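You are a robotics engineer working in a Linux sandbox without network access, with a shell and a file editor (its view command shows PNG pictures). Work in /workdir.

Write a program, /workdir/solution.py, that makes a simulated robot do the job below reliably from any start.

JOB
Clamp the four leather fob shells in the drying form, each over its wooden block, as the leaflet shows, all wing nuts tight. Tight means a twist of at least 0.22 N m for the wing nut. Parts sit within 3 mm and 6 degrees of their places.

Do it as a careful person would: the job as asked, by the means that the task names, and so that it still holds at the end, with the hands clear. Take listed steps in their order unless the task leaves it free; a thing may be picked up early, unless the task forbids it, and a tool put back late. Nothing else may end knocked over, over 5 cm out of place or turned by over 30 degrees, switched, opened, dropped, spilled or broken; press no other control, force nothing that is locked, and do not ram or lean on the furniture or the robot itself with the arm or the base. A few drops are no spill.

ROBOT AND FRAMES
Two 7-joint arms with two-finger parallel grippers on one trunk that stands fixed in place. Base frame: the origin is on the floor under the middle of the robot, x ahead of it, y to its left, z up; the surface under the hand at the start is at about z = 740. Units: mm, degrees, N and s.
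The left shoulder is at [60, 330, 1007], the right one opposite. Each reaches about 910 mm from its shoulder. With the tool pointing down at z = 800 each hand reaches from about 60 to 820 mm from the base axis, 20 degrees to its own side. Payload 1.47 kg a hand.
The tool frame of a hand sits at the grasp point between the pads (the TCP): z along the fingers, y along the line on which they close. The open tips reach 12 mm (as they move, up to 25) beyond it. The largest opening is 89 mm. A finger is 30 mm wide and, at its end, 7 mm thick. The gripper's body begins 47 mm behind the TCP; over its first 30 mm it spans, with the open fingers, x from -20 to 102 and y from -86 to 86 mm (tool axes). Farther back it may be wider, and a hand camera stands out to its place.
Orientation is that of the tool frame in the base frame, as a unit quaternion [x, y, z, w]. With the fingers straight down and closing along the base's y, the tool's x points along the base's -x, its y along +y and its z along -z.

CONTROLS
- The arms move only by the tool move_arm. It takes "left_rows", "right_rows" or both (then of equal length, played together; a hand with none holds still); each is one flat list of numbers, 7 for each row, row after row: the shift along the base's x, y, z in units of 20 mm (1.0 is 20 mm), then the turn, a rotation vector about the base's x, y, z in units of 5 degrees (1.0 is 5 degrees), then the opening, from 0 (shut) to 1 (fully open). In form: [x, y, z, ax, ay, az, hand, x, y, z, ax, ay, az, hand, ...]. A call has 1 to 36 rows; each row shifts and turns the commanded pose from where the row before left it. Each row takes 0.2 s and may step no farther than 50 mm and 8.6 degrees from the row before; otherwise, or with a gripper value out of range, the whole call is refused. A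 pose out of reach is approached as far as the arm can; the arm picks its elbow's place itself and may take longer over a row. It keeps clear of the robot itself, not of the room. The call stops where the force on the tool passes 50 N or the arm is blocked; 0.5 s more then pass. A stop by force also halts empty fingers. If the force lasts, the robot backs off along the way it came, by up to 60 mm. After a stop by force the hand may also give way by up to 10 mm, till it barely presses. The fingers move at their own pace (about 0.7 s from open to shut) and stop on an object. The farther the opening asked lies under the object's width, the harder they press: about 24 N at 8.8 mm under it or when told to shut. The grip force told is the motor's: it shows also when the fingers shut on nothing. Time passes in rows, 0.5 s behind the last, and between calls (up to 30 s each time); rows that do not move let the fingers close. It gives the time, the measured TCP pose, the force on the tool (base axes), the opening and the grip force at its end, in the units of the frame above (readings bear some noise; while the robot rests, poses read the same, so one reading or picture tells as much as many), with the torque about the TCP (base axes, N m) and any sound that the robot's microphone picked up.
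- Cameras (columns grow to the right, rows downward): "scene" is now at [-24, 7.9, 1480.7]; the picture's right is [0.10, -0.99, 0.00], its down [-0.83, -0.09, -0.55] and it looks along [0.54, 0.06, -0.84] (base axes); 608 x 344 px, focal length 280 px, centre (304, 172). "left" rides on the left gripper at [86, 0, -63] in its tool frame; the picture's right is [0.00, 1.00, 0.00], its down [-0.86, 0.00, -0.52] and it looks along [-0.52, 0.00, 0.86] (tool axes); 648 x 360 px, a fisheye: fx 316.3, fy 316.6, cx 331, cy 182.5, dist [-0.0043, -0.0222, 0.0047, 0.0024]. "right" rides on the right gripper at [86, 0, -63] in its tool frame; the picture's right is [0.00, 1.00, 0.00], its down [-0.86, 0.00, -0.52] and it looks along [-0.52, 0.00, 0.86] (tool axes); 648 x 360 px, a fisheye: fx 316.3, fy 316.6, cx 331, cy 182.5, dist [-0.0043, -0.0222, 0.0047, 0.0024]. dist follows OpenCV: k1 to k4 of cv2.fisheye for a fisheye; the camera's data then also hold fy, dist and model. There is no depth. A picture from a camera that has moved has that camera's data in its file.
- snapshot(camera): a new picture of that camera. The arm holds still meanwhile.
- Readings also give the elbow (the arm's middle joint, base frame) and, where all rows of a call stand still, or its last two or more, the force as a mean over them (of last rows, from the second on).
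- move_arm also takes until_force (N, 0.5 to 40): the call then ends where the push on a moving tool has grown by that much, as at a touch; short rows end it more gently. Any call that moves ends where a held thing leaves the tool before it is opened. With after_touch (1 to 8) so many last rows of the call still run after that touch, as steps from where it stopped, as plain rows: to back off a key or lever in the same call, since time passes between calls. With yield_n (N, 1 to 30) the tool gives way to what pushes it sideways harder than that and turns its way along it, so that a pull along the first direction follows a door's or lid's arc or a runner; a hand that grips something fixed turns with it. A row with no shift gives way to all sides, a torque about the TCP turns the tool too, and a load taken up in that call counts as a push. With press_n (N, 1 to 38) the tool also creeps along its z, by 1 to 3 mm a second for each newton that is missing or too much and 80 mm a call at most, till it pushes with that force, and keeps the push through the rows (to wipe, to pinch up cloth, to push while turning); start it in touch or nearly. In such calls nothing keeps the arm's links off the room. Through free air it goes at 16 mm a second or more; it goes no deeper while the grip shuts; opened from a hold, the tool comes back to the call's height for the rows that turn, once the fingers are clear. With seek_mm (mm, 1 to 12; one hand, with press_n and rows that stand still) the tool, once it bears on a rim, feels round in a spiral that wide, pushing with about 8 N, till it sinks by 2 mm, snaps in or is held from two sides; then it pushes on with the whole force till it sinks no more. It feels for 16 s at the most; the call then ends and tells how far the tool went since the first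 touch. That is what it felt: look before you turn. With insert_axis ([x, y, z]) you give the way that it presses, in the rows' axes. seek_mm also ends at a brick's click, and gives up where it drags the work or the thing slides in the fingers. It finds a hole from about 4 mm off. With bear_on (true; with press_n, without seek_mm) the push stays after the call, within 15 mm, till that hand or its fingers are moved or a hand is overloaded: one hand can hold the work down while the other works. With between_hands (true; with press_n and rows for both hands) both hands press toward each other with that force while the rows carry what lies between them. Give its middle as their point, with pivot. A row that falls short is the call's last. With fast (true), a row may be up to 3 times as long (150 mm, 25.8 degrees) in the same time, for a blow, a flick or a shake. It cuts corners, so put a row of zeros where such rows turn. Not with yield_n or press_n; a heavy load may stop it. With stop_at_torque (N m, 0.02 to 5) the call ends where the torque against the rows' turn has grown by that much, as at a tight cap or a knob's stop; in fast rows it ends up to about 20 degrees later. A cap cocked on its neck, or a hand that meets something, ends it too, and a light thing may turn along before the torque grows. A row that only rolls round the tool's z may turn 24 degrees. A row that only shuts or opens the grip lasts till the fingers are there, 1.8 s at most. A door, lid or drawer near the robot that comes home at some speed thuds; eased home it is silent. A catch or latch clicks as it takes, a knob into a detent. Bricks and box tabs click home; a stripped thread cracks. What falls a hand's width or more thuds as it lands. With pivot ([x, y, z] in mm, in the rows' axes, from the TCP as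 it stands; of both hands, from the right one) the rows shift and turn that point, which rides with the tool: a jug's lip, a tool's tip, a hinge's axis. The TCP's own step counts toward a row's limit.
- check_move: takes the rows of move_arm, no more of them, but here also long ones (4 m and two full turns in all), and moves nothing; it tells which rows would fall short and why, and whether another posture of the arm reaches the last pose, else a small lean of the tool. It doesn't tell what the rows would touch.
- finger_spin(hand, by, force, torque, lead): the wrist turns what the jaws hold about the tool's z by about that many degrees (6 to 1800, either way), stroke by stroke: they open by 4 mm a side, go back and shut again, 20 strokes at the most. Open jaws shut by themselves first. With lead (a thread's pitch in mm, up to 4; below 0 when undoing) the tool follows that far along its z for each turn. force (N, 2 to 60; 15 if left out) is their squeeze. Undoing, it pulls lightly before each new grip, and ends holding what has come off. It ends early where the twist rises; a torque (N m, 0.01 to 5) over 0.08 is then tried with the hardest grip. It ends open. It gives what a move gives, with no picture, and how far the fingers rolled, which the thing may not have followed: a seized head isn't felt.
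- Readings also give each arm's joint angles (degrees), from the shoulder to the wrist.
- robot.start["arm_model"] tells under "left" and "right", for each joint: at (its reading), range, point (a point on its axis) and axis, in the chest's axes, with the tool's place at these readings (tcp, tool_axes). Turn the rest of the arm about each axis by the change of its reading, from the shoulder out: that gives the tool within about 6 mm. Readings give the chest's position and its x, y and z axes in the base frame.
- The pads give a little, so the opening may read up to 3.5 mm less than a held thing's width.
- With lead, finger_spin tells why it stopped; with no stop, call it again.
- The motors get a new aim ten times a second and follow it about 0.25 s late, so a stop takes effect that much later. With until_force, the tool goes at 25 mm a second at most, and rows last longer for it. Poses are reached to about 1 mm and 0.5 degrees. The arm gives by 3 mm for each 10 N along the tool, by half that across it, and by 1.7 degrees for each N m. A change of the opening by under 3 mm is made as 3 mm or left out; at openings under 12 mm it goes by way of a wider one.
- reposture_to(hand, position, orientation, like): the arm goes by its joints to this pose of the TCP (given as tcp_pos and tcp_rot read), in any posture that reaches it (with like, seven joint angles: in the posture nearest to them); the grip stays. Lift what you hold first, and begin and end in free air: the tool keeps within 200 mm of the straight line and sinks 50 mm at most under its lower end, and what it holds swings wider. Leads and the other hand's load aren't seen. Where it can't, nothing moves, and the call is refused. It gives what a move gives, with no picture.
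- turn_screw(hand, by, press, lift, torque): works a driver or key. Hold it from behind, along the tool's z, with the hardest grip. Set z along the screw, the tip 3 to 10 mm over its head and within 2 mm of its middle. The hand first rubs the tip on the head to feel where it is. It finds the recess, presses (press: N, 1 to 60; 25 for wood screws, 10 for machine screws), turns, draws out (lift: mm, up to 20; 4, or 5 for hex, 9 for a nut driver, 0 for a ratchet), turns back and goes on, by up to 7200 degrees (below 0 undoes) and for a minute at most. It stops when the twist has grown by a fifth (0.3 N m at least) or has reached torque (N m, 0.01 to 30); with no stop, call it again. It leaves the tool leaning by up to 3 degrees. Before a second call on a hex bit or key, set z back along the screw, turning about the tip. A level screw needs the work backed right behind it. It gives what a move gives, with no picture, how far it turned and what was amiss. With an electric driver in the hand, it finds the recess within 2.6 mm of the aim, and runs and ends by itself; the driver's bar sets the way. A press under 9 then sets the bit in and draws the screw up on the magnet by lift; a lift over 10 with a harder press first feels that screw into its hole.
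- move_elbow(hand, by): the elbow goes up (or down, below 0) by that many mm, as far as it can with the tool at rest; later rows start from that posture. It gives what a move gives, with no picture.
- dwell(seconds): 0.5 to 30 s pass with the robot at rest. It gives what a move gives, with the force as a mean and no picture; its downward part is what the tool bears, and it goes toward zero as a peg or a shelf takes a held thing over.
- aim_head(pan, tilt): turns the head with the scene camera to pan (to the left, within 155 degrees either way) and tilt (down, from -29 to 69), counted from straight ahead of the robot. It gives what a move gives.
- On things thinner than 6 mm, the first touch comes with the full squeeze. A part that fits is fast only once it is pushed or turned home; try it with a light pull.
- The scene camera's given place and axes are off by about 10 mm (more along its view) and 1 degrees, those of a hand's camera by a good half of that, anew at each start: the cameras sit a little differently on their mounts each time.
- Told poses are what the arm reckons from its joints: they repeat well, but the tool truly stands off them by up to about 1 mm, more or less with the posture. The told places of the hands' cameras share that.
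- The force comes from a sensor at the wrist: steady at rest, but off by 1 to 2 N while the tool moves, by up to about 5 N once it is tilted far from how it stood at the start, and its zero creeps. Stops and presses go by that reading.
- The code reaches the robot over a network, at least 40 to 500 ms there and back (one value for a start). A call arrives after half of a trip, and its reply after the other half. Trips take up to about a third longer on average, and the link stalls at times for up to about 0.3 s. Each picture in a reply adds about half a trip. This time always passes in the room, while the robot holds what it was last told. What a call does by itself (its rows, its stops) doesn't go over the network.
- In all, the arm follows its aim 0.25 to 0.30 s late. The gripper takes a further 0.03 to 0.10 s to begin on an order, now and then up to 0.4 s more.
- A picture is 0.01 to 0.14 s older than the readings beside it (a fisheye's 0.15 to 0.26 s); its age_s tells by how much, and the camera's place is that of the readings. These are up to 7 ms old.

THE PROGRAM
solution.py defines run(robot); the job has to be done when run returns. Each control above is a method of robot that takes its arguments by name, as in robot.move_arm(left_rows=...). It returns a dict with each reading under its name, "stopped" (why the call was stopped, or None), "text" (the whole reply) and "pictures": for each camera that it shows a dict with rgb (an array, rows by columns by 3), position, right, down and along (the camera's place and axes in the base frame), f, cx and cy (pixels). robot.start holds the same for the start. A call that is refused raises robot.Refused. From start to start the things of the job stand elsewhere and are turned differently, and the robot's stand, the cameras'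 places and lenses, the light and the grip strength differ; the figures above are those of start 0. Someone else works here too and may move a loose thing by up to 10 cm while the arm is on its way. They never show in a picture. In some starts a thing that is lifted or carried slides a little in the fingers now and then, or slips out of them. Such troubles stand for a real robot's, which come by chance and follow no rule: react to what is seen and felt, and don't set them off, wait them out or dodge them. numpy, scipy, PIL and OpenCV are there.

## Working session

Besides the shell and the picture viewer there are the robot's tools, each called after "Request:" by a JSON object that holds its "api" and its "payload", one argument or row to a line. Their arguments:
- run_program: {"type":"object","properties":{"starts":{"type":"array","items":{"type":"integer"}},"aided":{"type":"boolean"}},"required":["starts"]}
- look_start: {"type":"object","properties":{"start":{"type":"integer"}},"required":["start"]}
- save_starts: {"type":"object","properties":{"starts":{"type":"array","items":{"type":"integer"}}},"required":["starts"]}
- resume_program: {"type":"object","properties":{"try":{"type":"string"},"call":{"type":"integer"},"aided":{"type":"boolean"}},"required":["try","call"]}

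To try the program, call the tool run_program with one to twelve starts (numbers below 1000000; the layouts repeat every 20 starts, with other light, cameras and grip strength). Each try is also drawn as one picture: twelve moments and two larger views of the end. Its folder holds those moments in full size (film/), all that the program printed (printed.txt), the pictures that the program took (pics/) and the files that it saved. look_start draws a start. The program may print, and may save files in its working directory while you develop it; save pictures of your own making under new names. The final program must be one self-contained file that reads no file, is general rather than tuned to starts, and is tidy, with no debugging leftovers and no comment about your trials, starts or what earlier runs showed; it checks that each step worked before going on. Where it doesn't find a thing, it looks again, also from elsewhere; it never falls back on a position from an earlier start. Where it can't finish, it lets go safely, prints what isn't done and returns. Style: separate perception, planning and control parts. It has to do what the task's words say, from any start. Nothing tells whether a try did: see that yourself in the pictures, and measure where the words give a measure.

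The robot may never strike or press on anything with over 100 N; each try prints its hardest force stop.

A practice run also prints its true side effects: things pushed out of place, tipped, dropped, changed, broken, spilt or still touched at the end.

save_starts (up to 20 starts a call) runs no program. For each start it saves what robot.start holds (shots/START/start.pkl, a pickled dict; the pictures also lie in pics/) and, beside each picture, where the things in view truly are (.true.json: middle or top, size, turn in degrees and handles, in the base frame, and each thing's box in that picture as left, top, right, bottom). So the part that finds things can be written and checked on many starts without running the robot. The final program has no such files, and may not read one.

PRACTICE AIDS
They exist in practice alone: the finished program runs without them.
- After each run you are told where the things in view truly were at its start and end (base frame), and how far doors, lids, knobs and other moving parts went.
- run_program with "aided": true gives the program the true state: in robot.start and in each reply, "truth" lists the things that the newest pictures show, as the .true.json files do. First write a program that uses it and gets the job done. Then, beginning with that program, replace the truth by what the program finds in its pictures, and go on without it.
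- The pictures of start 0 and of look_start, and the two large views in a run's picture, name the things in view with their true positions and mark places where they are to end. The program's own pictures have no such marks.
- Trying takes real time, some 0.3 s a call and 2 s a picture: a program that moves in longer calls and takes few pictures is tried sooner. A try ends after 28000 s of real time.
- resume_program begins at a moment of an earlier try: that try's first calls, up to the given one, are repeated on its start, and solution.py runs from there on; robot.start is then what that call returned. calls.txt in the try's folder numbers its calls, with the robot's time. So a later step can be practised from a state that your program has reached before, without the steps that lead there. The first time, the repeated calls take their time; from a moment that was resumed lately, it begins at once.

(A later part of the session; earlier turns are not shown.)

```bash
cd /workdir; cat src/e_control.py; sed -n 1,300p src/f_job.py
```

```text
# ======================================================================================
# Control: the moves of one arm
# ======================================================================================

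STILL = np.zeros(6)
FASTEST_ROLL = 22.5  # Degrees a row.


class Setback(Exception):
    """A step did not go as planned, but may be tried again."""


class Shortfall(Setback):
    """An arm could not follow its way in the posture that it had."""


class Impasse(Exception):
    """The job cannot go on."""


class Arm:
    """One arm with its hand and camera."""

    def __init__(self, robot, side):
        self.robot, self.side, self.optics = robot, side, Optics()
        self.hold, self.opening = None, FULL_GAP
        self.offset = STILL  # From the told pose to the one that the camera's data give.
        self._read(robot.start)

    def _read(self, reply):
        names = ("tcp_pos", "tcp_rot", "finger_gap", "ft_torque", "elbow", "joint angles")
        place, rotation, self.gap, self.torque, self.elbow, self.joints = (reply[f"{self.side}_{n}"] for n in names)
        self.told = pose(place, Rotation.from_quat(rotation).as_matrix())

    @property
    def pose(self):
        return nudged(self.told, self.offset)

    def _call(self, control, **arguments):
        """Tells why the call was stopped, or None."""
        try:
            reply = getattr(self.robot, control)(**arguments)
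        except self.robot.Refused as refusal:
            raise Setback(f"the {self.side} arm refused a move: {refusal}") from refusal
        self._read(reply)
        if self.hold and self.gap < 2:
            name, self.hold = self.hold.shape.name, None
            raise Setback(f"the {name} slipped out of the fingers")
        return reply["stopped"]

    def _play(self, steps, **options):
        opening = min(self.opening / FULL_GAP, 1)
        rows = [float(number) for step in steps for number in (*step[:3] / 20, *step[3:] / 5, opening)]
        return self._call("move_arm", **{self.side + "_rows": rows}, **options)

    @property
    def carried(self):
        """Points of the fingers and of what they hold, in the tool frame."""
        if self.hold:
            return np.vstack([finger_points(self.gap), self.hold.points])
        return np.vstack([finger_points(self.gap), finger_points(self.opening)])

    def reposture(self, goal):
        """Go to a pose that faces away from the shoulder, with the elbow up and the wrist unwound."""
        shoulder_turn = -SIDES[self.side] * bearing(self.side, goal[:3, 3])
        self._call("reposture_to", hand=self.side, position=goal[:3, 3].tolist(),
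                   orientation=Rotation.from_matrix(goal[:3, :3]).as_quat().tolist(),
                   like=[shoulder_turn, -14, 0, 129, 0, 65, 0])

    def raise_elbow(self):
        """Bring the elbow back over the arm if it has wandered aside, where it costs reach and might meet a wall."""
        wrist = posture(self.side, self.pose)[1] - SHOULDER[self.side]
        if abs((self.elbow - SHOULDER[self.side]) @ unit(np.cross(Z, wrist))) > 55:
            self._call("move_elbow", hand=self.side, by=150)

    def follow(self, poses, within=3.0):
        """Go through the poses in free air, and come to rest within so many mm and degrees of the last."""
        for _ in range(3):
            steps = []
            for start, goal in zip([self.pose] + poses, poses):
                count = max(rows_between(start, goal), 1)
                steps += [difference(goal, start) / count] * count
            for leg in np.array_split(steps + [STILL], len(steps) // 14 + 1):
                stopped = self._play(leg)
                if len(leg) > 5:
                    self.raise_elbow()
                if stopped:
                    raise (Shortfall if "blocked" in stopped else Setback)(f"the {self.side} arm was {stopped}")
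            poses = poses[-1:]
            miss = np.linalg.norm(difference(poses[0], self.pose).reshape(2, 3), axis=1).max()
            if miss < within or miss > 25:
                break
        if miss > within + 2:
            raise Shortfall(f"the {self.side} arm fell short")

    def rise(self, height):
        start = self.pose
        self.follow([shifted(start, Z * up) for up in np.linspace(0, height, int(height / 15) + 2)[1:]], within=10)

    def feel(self, goal, force):
        """Go slowly to the goal. Tells whether a touch ended the move first."""
        step = difference(goal, self.pose)
        count = min(int(max(norm(step[:3]), norm(step[3:])) / 3 + 1), 36)
        return self._play([step / count] * count, until_force=force) is not None

    def bear_down(self, force, **options):
        self._play([STILL] * 2, press_n=force, insert_axis=[0, 0, -1], **options)

    def grip(self, width):
        """Close the fingers on something of this width, or fail."""
        self.open(0)
        if abs(self.gap - width) > 4.5:
            raise Setback(f"the fingers closed to {self.gap:.0f} mm, not {width:.0f} mm")

    def open(self, gap):
        self.hold, self.opening = None, gap
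        self._play([STILL])

    def roll(self, degrees, pace=FASTEST_ROLL, sink=0.0, **options):
        """Turn about the upright tool's axis. Tells whether the move was stopped."""
        count = int(np.clip(np.ceil(abs(degrees) / pace), 1, 36))
        axis = -self.pose[:3, 2]
        return self._play([np.r_[-sink * Z, degrees * axis] / count] * count, **options) is not None

    def strain(self, degrees):
        """Turn a little against what is held, and rest. Gives the torque about the upright axis."""
        self._play([np.r_[0, 0, 0, -degrees * self.pose[:3, 2]], STILL, STILL])
        return self.torque[2]

    def look(self):
        view = View(self.robot.snapshot(camera=self.side)["pictures"][self.side], self.optics, self.gap)
        self.offset = difference(view.tool, self.told)
        return view


# ======================================================================================
# The job
# ======================================================================================

FRAME_PLACE, NUT_PLACES = STEPS["frame"][0], STEPS["wing nuts"]
SNUG, TIGHT = 0.12, 0.37  # N m. Each nut is taken well past the 0.22 asked for, as its neighbours relieve it.
NUT_STIFFNESS, GRIP_STIFFNESS = 0.011, 0.06  # N m gained in a degree while a seated nut turns, and while it stands.
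SLACK = 0.8  # Left under each wing nut until all four are on, since one alone would lever the frame up.
THREADED = STUD_HEIGHT - LEAD_IN - 2.5  # A wing nut lower than this cannot come off its stud.
ATTEMPTS = 16


class Workplace:
    """Moves the arms about the table, and keeps what is known of it up to date."""

    def __init__(self, robot):
        self.robot, self.world, self.head = robot, World(), Optics()
        self.arms = {side: Arm(robot, side) for side in SIDES}
        self.arm = None  # The arm that is out over the table. The other one is parked.
        self.doubts = []  # Points at which a close look found no part.

    def use(self, side):
        if self.arm and self.arm.side != side:
            self.park()
        self.arm = self.arms[side]
        return self.arm

    def move(self, goal, within):
        arm = self.arm
        arm.follow(route(arm.side, arm.pose, goal, arm.carried, Relief(self.world)), within)

    def park(self):
        """Take the arm out of the way, and untwist its shoulder if need be."""
        goal = self.world.parking[self.arm.side]
        retry(lambda: self.move(goal, 15), 3)
        if abs(self.arm.joints[2]) > 45:
            self.arm.reposture(goal)

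    def travel(self, goal, within=3.0):
        try:
            self.move(goal, within)
        except Shortfall:
            self.park()
            self.move(goal, within)

    def effort(self, side, tool):
        """The cost of getting a hand to this pose."""
        if side == self.arm.side:
            return abs(twist_of(side, tool) - twist_of(side, self.arm.pose)) / 90
        return np.inf if self.arm.hold else 4.0

    def look_at(self, target, distance, lean, facing=None, sides=tuple(SIDES)):
        """A view of the target from the hand that gets there most easily."""
        relief, options = Relief(self.world), []
        for side in sides:
            wanted = facing_of(self.arms[side].pose) if facing is None else facing
            cost, tool = viewpoint(side, relief, target, distance, wanted, lean) or (np.inf, None)
            options.append((cost + self.effort(side, tool) if tool is not None else cost, side, tool))
        if not cheapest(options):
            raise Setback("no hand can look there")
        _, side, tool = cheapest(options)
        arm = self.use(side)
        arm.opening = arm.opening if arm.hold else FULL_GAP
        self.travel(tool, within=15)
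        return arm.look()

    def set_up(self):
        world = self.world
        corners = table_corners(View(self.robot.start["pictures"]["scene"], self.head), world.grid, world.table)
        if corners is not None:
            world.fence_in(corners)
        self.stow()
        self.overlook()
        self.stow()
        for side in ("right", "left"):
            self.use(side)
            retry(self.calibrate, 3)
            retry(self.locate_form, 3)
            for aside in (150, 300, 450):
                self.survey(carry(world.base, (-SIDES[side] * aside, -60, 0)), SMALL_PARTS, any_side=False)

    def stow(self):
        """Choose where the hands wait, as far as the walls are known, and bring both there."""
        for side, arm in self.arms.items():
            self.world.parking[side] = parking(side, Relief(self.world))
            arm.reposture(self.world.parking[side])

    def overlook(self):
        """Find the table, the frame, the base and the leaflet with the head's camera."""
        world = self.world
        for pan, tilt_down in ((0, 52), (15, 45), (-15, 45), (0, 62), (0, 38)):
            self.robot.aim_head(pan=pan, tilt=tilt_down)
            view = View(self.robot.snapshot(camera="scene")["pictures"]["scene"], self.head)
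            middle = (500, 0, world.table)
            frame = find_large(FRAME, view, middle, 450)
            base = frame and find_large(BASE, view, middle, 450, [(FRAME, frame.pose)])
            leaflet = base and find_large(LEAFLET, view, base.pose[:3, 3] + (250, 0, -BASE_THICKNESS), 350,
                                          [(FRAME, frame.pose), (BASE, base.pose)], (-40, 41), (25, 25, 3, 0.1, 1, 6))
            if leaflet:
                world.loose = [frame]
                world.leaflet = level_pose(*leaflet.pose[:2, 3], world.table, azimuth(leaflet.pose[:3, 0]))
                world.base = BASE.twin_nearest(base.pose, level_pose(0, 0, 0, -90))
                world.fence_in(table_corners(view, world.grid, world.table))
                world.map_ground(view)
                return
        raise Impasse("the drying form, its frame and the leaflet were not all found")

    def calibrate(self):
        """Learn how the hand's camera sits from four views of the frame, and the frame's height from a touch."""
        arm, world = self.arm, self.world
        arm.optics.correction = np.eye(4)
        frame = next(part for part in world.loose if part.shape is FRAME)
        views, seen = [], []
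        for twist, lean, along in ((-100, 10, 0), (-30, -5, 70), (40, 25, -70), (110, 5, 0)):
            target = carry(frame.pose, (along, 0, FRAME_THICKNESS))
            views.append(self.look_at(target, 215, lean, bearing(arm.side, target) + twist, [arm.side]))
            found = find_large(FRAME, views[-1], (*frame.pose[:2, 3], world.table), 130, spread=(20, 20, 5, 1, 1, 6))
            if found is None:
                raise Setback("the frame was not seen")
            seen.append(found.pose)
            frame.pose = level_pose(*found.pose[:2, 3], world.table, azimuth(found.pose[:3, 0]))
        frame.pose = calibrate(views, seen, frame.pose, 3.0).pose
        world.table = self.touch(frame.pose) - FRAME_THICKNESS
        result = calibrate(views, [frame.pose] * 4, shifted(frame.pose, Z * (world.table - frame.pose[2, 3])), 0.02)
        if result.quality < 0.6:
            raise Setback("the views of the frame do not agree")
        frame.pose = result.pose

    def touch(self, frame):
        """The height of the frame's top, felt with shut fingers at its nearer end."""
        arm = self.arm
        spot = min(carry(frame, [(x, 0, FRAME_THICKNESS) for x in (-101, 101)]),
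                   key=lambda point: abs(norm((point - SHOULDER[arm.side])[:2]) - 450))
        tool = hand_pose(spot + Z * fingertip(0), bearing(arm.side, spot) + 60)
        arm.opening = 0
        self.travel(shifted(tool, 14 * Z))
        if not arm.feel(shifted(tool, -8 * Z), 4):
            raise Setback("the frame was not felt")
        arm.bear_down(4)
        height = arm.pose[2, 3] - fingertip(0)
        arm.rise(20)
        return height

    def held_covers(self):
        hold = self.arm.hold
        return [(hold.shape, self.arm.pose @ hold.grip)] if hold else []

    def track_form(self, view, span=0):
        """Bring the form's pose up to date from a close view, or from a full one if it may have moved by a span.

        Tells whether it was seen.
        """
        world = self.world
        framed = FRAME_PLACE in world.fitted
        shape, local = (FRAME, world.fitted[FRAME_PLACE]) if framed else (BASE, np.eye(4))
        covers = self.held_covers() + [(s, T) for s, T in world.fitted_things() if not framed or s in (WASHER, NUT)]
        guess = shifted(world.base, Z * (world.table + BASE_THICKNESS - world.base[2, 3])) @ local
        seen = fit(shape, guess, [view], (3, 3, 0.3, 0.01, 0.01, 1.5), covers=covers)
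        if seen.quality < 0.7 and span:
            foot = (*guess[:2, 3], shape.bottom(guess))
            found = find_large(shape, view, foot, span, self.held_covers(), spread=(20, 20, 0.3, 0.01, 0.01, 6))
            seen = found and fit(shape, shape.twin_nearest(found.pose, guess), [view], (3, 3, 0.3, 0.01, 0.01, 1.5),
                                 covers=self.held_covers())
        if seen and seen.quality >= 0.5:
            world.base = (seen.pose if span else tempered(seen, guess, view, covers)) @ inverse(local)
            return True
        return False

    def locate_form(self):
        """Look down on the whole form and at the leaflet behind it."""
        world = self.world
        for distance in (260, 340):
            view = self.look_at(world.base[:3, 3], distance, 15, sides=[self.arm.side])
            if self.track_form(view, span=140):
                world.leaflet = refit_leaflet(world.leaflet, view, self.held_covers() + [(BASE, world.base)])
                if not self.arm.hold:
                    world.map_ground(view)
                return view
        raise Setback("the form was not seen")

    def survey(self, target, shapes, any_side=True, distance=320):
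        """Look for loose parts round the target, on the table and on the form."""
        world = self.world
        try:
            view = self.look_at((*target[:2], world.table), distance, 18, facing=np.copysign(90, target[1] - world.base[1, 3]))
        except Setback:
            return
        large = [(shape, T) for shape, T in world.things() if shape in (BASE, FRAME, LEAFLET)]
        world.note(spot(shapes, view, (*target[:2], world.table + BOARD_HEIGHT / 2), 0.75 * distance, large, any_side))
        if any_side and norm(target[:2] - world.base[:2, 3]) < 200:
            middle = (*world.base[:2, 3], world.level_under(world.base[:3, 3]))
            world.note(spot(shapes, view, middle, 140, [(FITTINGS, world.base), (LEAFLET, world.leaflet)], on_table=False))
        world.map_ground(view)

    def find(self, shape, wanted, near):
        """Look over the table, from `near` outward, until that many loose parts of the shape are known."""
        world = self.world
        targets = [carry(world.base, (x, y, 0)) for x in range(-500, 501, 200) for y in (-200, 0, 200)]
        for target in sorted(targets + [world.base[:3, 3]], key=lambda point: norm((point - near)[:2])):
            if sum(part.shape is shape and part.merit > 0.57 for part in world.loose) >= wanted:
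                break
            self.survey(target, [shape])
        parts = [part for part in world.loose if part.shape is shape]
        if not parts:
            raise Impasse(f"no {shape.name} was found")
        return min(parts, key=lambda part: apart(part.pose, world.base) + 3000 * max(0.7 - part.merit, 0)
                   + 200 * self.doubts_about(part))

    def doubts_about(self, part):
        return sum(norm((point - part.centre)[:2]) < 20 for point in self.doubts)


def retry(step, attempts):
    for left in reversed(range(attempts)):
        try:
            return step()
        except Setback:
            if not left:
                raise


class Job(Workplace):
    """The steps of the leaflet, each one checked."""

    def __init__(self, robot):
        super().__init__(robot)
        self.failed_grasps = []
        self.tight = set()

    def do(self):
        self.set_up()
        retry(self.draw_base_near, 3)
        for step in ("blocks", "shells", "frame", "washers"):
            self.complete(STEPS[step])
        for place in NUT_PLACES:
            self.install(place)
        self.tighten()

    def complete(self, places):
        """Fill the places, and look them over."""
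        for _ in range(3):
            for place in places:
                self.install(place)
            view = retry(self.locate_form, 3)
            if all([self.confirm(place, view) for place in places]):
                return
        raise Impasse(f"a {places[0].shape.name} does not stay in its place")

    def draw_base_near(self):
        """Where a stud is out of reach, take the base by two pins and slide it toward the robot."""
        world, distance = self.world, plan_pull(self.world)
        if distance < 10:
            return
        pins = [carry(SEATS[k][1], (x, 0, 0)) for k, x in ((0, -PIN_OFFSET["oval"]), (3, PIN_OFFSET["square"]))]
        span = norm(pins[0] - pins[1]) + 2 * PIN_RADIUS
        self.locate_form()
        tool = world.base @ hand_pose(np.mean(pins, axis=0) + Z * (3 + fingertip(span)), 90)
        arm = self.use(min(SIDES, key=lambda side: Relief(world).cost(side, tool) + self.effort(side, tool)))
        arm.opening = span + 9
        try:
            self.travel(shifted(tool, 14 * Z))
            arm.feel(tool, 5)
            arm.grip(span)
            arm.feel(shifted(arm.pose, -X * distance), 35)
        finally:
            world.base = shifted(world.base, (arm.pose - tool)[:3, 3] * (1, 1, 0))
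            self.let_go()
        self.locate_form()

    def install(self, place):
        """Get a part into the place, trying anew after each setback."""
        world, near = self.world, self.world.base[:3, 3]
        for _ in range(ATTEMPTS):
            try:
                if place not in world.fitted:
                    wanted = sum(p.shape is place.shape and p not in world.fitted for step in STEPS.values() for p in step)
                    self.fetch(self.find(place.shape, wanted, near), place)
                if place in world.fitted:
                    if place.shape is NUT and world.fitted[place][2, 3] > WASHER_TOP + 3 * SLACK:
                        self.screw(place, WASHER_TOP + SLACK)
                    return
            except Setback as setback:
                print(f"Trying again, as {setback}.")
                near = self.arm.pose[:3, 3]
                self.recover(place)
        raise Impasse(f"a {place.shape.name} could not be fitted")

    def fetch(self, part, place):
        """Take the part and fit it, or set it down so that it can be taken better."""
        part = self.examine(part, place)
        if part is None or part.shape is not place.shape:
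            return
        home = self.home_of(part, place)
        if home is not None:
            self.world.forget(part)
            self.world.fitted[place] = home
            return
        grasp = self.choose_grasp(part, place)
```

```bash
cd /workdir; sed -n 300,640p src/f_job.py
```

```text
        grasp = self.choose_grasp(part, place)
        self.take(part, grasp)
        if grasp.detours:
            self.put_down(place)
        else:
            self.insert(place)

    def choose_grasp(self, part, place):
        def bias(side, tool):
            return self.effort(side, tool) + 25 * sum(rows_between(tool, T) <= 1 for T in self.failed_grasps)

        grasp = plan_grasp(part, place, Relief(self.world, without=part), bias)
        if grasp is None:
            self.world.forget(part)
            raise Setback(f"a {part.shape.name} is out of reach")
        return grasp

    def examine(self, part, place):
        """See the part from two close viewpoints. Gives what is truly there, or None."""
        world, grasp = self.world, self.choose_grasp(part, place)
        arm, relief = self.use(grasp.side), Relief(world)
        facing = facing_of(grasp.tool) + 70 * self.doubts_about(part)
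        hover = viewpoint(arm.side, relief, part.centre, 140 + 0.8 * part.shape.radius, facing)
        world.forget(part)
        if hover is None:
            return None
        world.loose.append(part)
        arm.opening, views = FULL_GAP, []
        for tool in (side_step(arm.side, relief, hover[1]), hover[1]):
            self.travel(tool, within=15)
            views.append(arm.look())
        seen = identify(part, views)
        world.loose = [other for other in world.loose if not overlap(other, seen or part) and other is not part]
        if seen is None:
            self.doubts.append(part.centre)
            self.survey(part.centre, [part.shape], distance=260)
            return None
        world.note([seen])
        for view in views:
            world.map_ground(view)
        return seen if seen in world.loose else None

    def take(self, part, grasp):
        arm, tool, hold = self.use(grasp.side), grasp.tool, grasp.hold
        height = fingertip(hold.width) - carry(hold.grip, part.shape.points)[:, 2].min()
        self.failed_grasps.append(tool)
        arm.opening = grasp.opening
        self.travel(tool @ pose((0, 0, -height - 6)))
        if arm.feel(tool, 5):
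            if norm(difference(tool, arm.pose)[:3]) > 8:
                raise Setback("something is under the fingers")
            arm.rise(0.5 + max(fingertip(hold.width) - fingertip(arm.gap), 0))
        shortfall = carry(inverse(arm.pose), tool[:3, 3]) * (1, 0, 1)
        arm.grip(hold.width)
        self.failed_grasps.pop()
        self.world.vacate(part)
        arm.hold = Hold(part.shape, shifted(hold.grip, shortfall), arm.gap, part.pose)
        arm.rise(25)

    def check_hold(self):
        """See how the part now sits between the fingers."""
        arm = self.arm
        view = arm.look()
        seen = fit_held(arm.hold.shape, arm.hold.grip, view)
        if seen.quality < 0.4:
            raise Setback(f"the {seen.shape.name} does not sit well in the fingers")
        arm.hold.grip = seen.pose
        return view

    def put_down(self, place):
        """Set the held part aside."""
        arm, world = self.arm, self.world
        shape = arm.hold.shape
        goal = plan_put_down(arm.side, arm.pose, arm.hold, place, Relief(world))
        if goal is None:
            raise Setback(f"there is no room to put the {shape.name} down")
        self.travel(shifted(goal, 14 * Z))
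        arm.feel(shifted(goal, -3 * Z), 3)
        landing = settled(shape, arm.pose @ arm.hold.grip, world.table)
        self.let_go()
        world.note([Sighting(shape, landing, 1.0, 1.0, 1.0)])

    def let_go(self):
        arm = self.arm
        arm.open(min(max(arm.gap + 11, arm.opening), FULL_GAP))
        arm.rise(45)

    def insert(self, place):
        arm, world = self.arm, self.world
        for tries_left in (2, 1, 0):
            local, home = self.line_up(place)
            grip = arm.hold.grip
            if self.lower(place, home):
                break
            arm.rise(place.entry + 10)
            if not tries_left or angle_between(grip[:3, 2], arm.hold.grip[:3, 2]) > 12:
                raise Setback(f"the {place.shape.name} does not go into its place")
            self.locate_form()
        self.let_go()
        world.fitted[place] = local
        view = arm.look()
        self.track_form(view)
        if not self.confirm(place, view):
            self.locate_form()

    def line_up(self, place):
        """Bring the held part just over its place. Gives that place in the base's frame and in the robot's."""
        arm, world = self.arm, self.world
        for _ in range(5):
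            placing = plan_placing(arm.side, arm.hold, place, Relief(world), self.effort)
            if placing is None:
                raise Setback(f"the {place.shape.name} cannot be fitted as it is held")
            local = placing[1]
            offset = stand_off(place, arm.hold.tool_for(world.base @ local))
            self.travel(arm.hold.tool_for(shifted(world.base @ local, offset)))
            view = self.check_hold()
            if not self.track_form(view):
                self.locate_form()
                continue
            home = world.base @ local
            if place.on_stud:
                home = shifted(home, find_stud(home, world.base[2, 3], view, self.held_covers()))
            miss = difference(shifted(home, offset), arm.pose @ arm.hold.grip)
            if norm(miss[:3]) < 6 and norm(miss[3:]) < 6:
                self.travel(arm.hold.tool_for(shifted(home, Z * (place.entry + 5))), within=0.7)
                return local, home
        raise Setback(f"the {place.shape.name} could not be lined up")

    def lower(self, place, home):
        """Let the held part down along its guide, feeling for the way in. Tells whether it went in."""
        arm, grip = self.arm, self.arm.hold.grip

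        def height():
            return max((arm.pose @ held)[2, 3] for held in (grip, arm.hold.grip)) - home[2, 3]

        for _ in range(3):
            arm.feel(shifted(arm.pose, -Z * (height() + 2)), 2.5)
            touched_at = height()
            if touched_at > 1.5:
                arm.bear_down(4 if place.shape is WASHER else 6)
            if height() > place.entry - 2:
                arm.bear_down(6, seek_mm=3)
            if height() < 3 or height() > touched_at - 2:
                break
        self.check_hold()
        falls_home_from = place.entry - WASHER_THICKNESS if place.shape is WASHER else min(place.entry / 2, 6) + 0.3
        return height() < falls_home_from and apart(arm.pose @ arm.hold.grip, home) < 8

    def home_of(self, seen, place):
        """The pose in the base's frame that the part has if it sits in the place, or None."""
        local = inverse(self.world.base) @ seen.pose
        lowest = WASHER_TOP if place.shape is NUT else place.pose[2, 3]
        home = place.shape.twin_nearest(place.pose, local)
        turned = 0 if place.on_stud else angle_between(local[:3, 0], home[:3, 0])
        fits = apart(local, home) < 2.5 and lowest - 2.5 < local[2, 3] < home[2, 3] + 2.5 and max(turned, tilt(local)) < 5.5
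        return None if not fits else local if place.shape is NUT else home

    def confirm(self, place, view):
        """Check a fitted part in a view. One that is amiss counts as loose again."""
        world = self.world
        seen = fit(place.shape, world.base @ world.fitted.pop(place), [view], (1.5, 1.5, 1, 1.5, 1.5, 5))
        home = self.home_of(seen, place) if seen.merit > 0.45 else None
        if home is None:
            seen.quality = seen.detail = 1.0
            world.note([seen])
        else:
            world.fitted[place] = home
        return home is not None

    def recover(self, place):
        """Empty the hand, and see where the form and the part have got to."""
        at_form = apart(self.arm.pose, self.world.base) < 200
        part_known = self.empty_hand(place) or place in self.world.fitted
        where = self.arm.pose[:3, 3]
        if at_form:
            with contextlib.suppress(Setback):
                self.locate_form()
        if not part_known:
            self.survey(where, [place.shape], distance=260)

    def empty_hand(self, place):
        """Set what is held aside, or else on what is under the hand. Tells whether a part was set aside."""
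        arm = self.arm
        for _ in range(2):
            with contextlib.suppress(Setback):
                if arm.hold:
                    arm.rise(25)
                    self.put_down(place)
                    return True
        with contextlib.suppress(Setback):
            if arm.hold:
                arm.feel(shifted(arm.pose, Z * (self.world.table - arm.pose[2, 3])), 3)
        with contextlib.suppress(Setback):
            self.let_go()
        return False

    def tighten(self):
        """Tighten the wing nuts crosswise, round after round, until none of them gives any more."""
        for place in NUT_PLACES:
            self.persist(self.screw, place)
        for _ in range(8):
            if max([self.persist(self.wring, place) for place in NUT_PLACES]) < 18:
                return
        raise Impasse("the wing nuts keep giving")

    def persist(self, step, place):
        for _ in range(4):
            try:
                return step(place)
            except Setback as setback:
                print(f"Trying again, as {setback}.")
                self.recover(place)
        raise Impasse("a wing nut could not be tightened")

    @contextlib.contextmanager
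    def fingers_round_nut(self, place, grip):
        """Lower the open fingers round a wing nut, and lift them afterwards. Gives the facing at which turns end."""
        plan = plan_strokes(place, Relief(self.world), self.effort)
        if plan is None:
            raise Impasse("a stud is out of reach")
        _, side, last = plan
        arm, tool = self.use(side), self.nut_grasp(place, grip, last)
        arm.opening = WING_SPAN + 14
        self.travel(shifted(tool, 14 * Z))
        try:
            if arm.feel(tool, 5):
                raise Setback("something is under the fingers")
            yield last
        finally:
            self.let_go()

    def nut_grasp(self, place, grip, last):
        """The hand on the wings, with up to half a turn to go till it faces `last`."""
        nut = self.world.base @ self.world.fitted[place]
        facing = last + 15 + (azimuth(nut[:3, 0]) + grip.facing - last - 15) % 180
        return turning_pose(np.r_[nut[:2, 3], self.world.base[2, 3]], facing, grip)

    def grip_nut(self, place, grip, last):
        """Close the fingers on the wings. Gives the angle that the hand has left to turn."""
        arm, tool = self.arm, self.nut_grasp(place, grip, last)
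        arm.roll(twist_of(arm.side, tool) - twist_of(arm.side, arm.pose))
        arm.follow([tool])
        arm.grip(grip.width)
        return (facing_of(arm.pose) - last - 10) % 360 + 10

    def screw(self, place, down_to=None):
        """Turn a wing nut by its wings' tips, half a turn at a time, until it is snug or down to that height."""
        world, snug = self.world, False
        with self.fingers_round_nut(place, BY_TIPS) as last:
            for stroke in range(18):
                if stroke % 3 == 0 or snug:
                    self.sight_nut(place)
                height = world.fitted[place][2, 3]
                to_go = (height - down_to) / THREAD_PITCH * 360 if down_to else 360
                if to_go < 40 or (snug and height < WASHER_TOP + 2.5):
                    return
                angle = min(self.grip_nut(place, BY_TIPS, last), to_go)
                start = facing_of(self.arm.pose)
                snug = self.arm.roll(-angle, FASTEST_ROLL if down_to else 9, THREAD_PITCH * angle / 360,
                                     stop_at_torque=SNUG)
                turned = (start - facing_of(self.arm.pose) + 10) % 360 - 10
                world.fitted[place] = world.fitted[place] @ level_pose(0, 0, -THREAD_PITCH * turned / 360, -turned)
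                self.arm.open(WING_SPAN + 14)
            raise Setback("a wing nut does not run down its thread")

    def wring(self, place):
        """Turn a wing nut by its wings' flats, in small steps, until it withstands the full twist. Gives the angle."""
        world, turned = self.world, 0.0
        self.tight.discard(place)
        with self.fingers_round_nut(place, BY_FLATS) as last:
            arm = self.arm
            if not self.track_form(arm.look()):
                raise Setback("the form is not where it was")
            idle_torque = arm.torque[2]
            while turned < 500:
                left = self.grip_nut(place, BY_FLATS, last)
                twist, stiffness = arm.torque[2] - idle_torque, GRIP_STIFFNESS
                while left > 0:
                    step, before = float(np.clip((TIGHT - twist) / stiffness, 2, 20)), twist
                    twist = arm.strain(-step) - idle_torque
                    left, turned = left - step, turned + step
                    stiffness = max((twist - before) / step, NUT_STIFFNESS)
                    yaw = facing_of(arm.pose) + twist / GRIP_STIFFNESS - azimuth(world.base[:3, 0])
                    world.fitted[place] = level_pose(*world.fitted[place][:3, 3], yaw)
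                    if twist >= TIGHT:
                        self.tight.add(place)
                        return turned
                arm.open(WING_SPAN + 14)
            raise Setback("a wing nut does not get tight")

    def sight_nut(self, place):
        """See how far the nut between the open fingers has come."""
        world, view = self.world, self.arm.look()
        if not self.track_form(view):
            raise Setback("the form is not where it was")
        guess = world.base @ world.fitted[place]
        seen = fit_on_stud(guess, view)
        local = inverse(world.base) @ seen.pose
        if seen.quality > 0.5 and apart(local, place.pose) < 4:
            world.fitted[place] = level_pose(*local[:3, 3], azimuth(local[:3, 0]))
        elif world.fitted[place][2, 3] > THREADED:
            del world.fitted[place]
            world.note([Sighting(NUT, guess, 1.0, 1.0, 1.0)])
            raise Setback("a wing nut is not seen on its stud")

    def withdraw(self):
        """Take the hands clear, and say what is not done."""
        if self.arm and self.arm.hold:
            self.empty_hand(next(p for step in STEPS.values() for p in step if p.shape is self.arm.hold.shape))
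        try:
            if self.arm:
                self.park()
        except Setback as trouble:
            print(f"The hands may not be clear, as {trouble}.")
        for name, places in STEPS.items():
            missing = sum(place not in self.world.fitted for place in places)
            if missing:
                print(f"Not done: {missing} of {len(places)} {name} not fitted.")
        if len(self.tight) < len(STUDS):
            print(f"Not done: {len(STUDS) - len(self.tight)} of {len(STUDS)} wing nuts not tightened.")


def run(robot):
    job = Job(robot)
    try:
        job.do()
        print("The shells are clamped and all wing nuts are tight.")
    except (Setback, Impasse) as trouble:
        print(f"Stopping, as {trouble}.")
    finally:
        job.withdraw()
```

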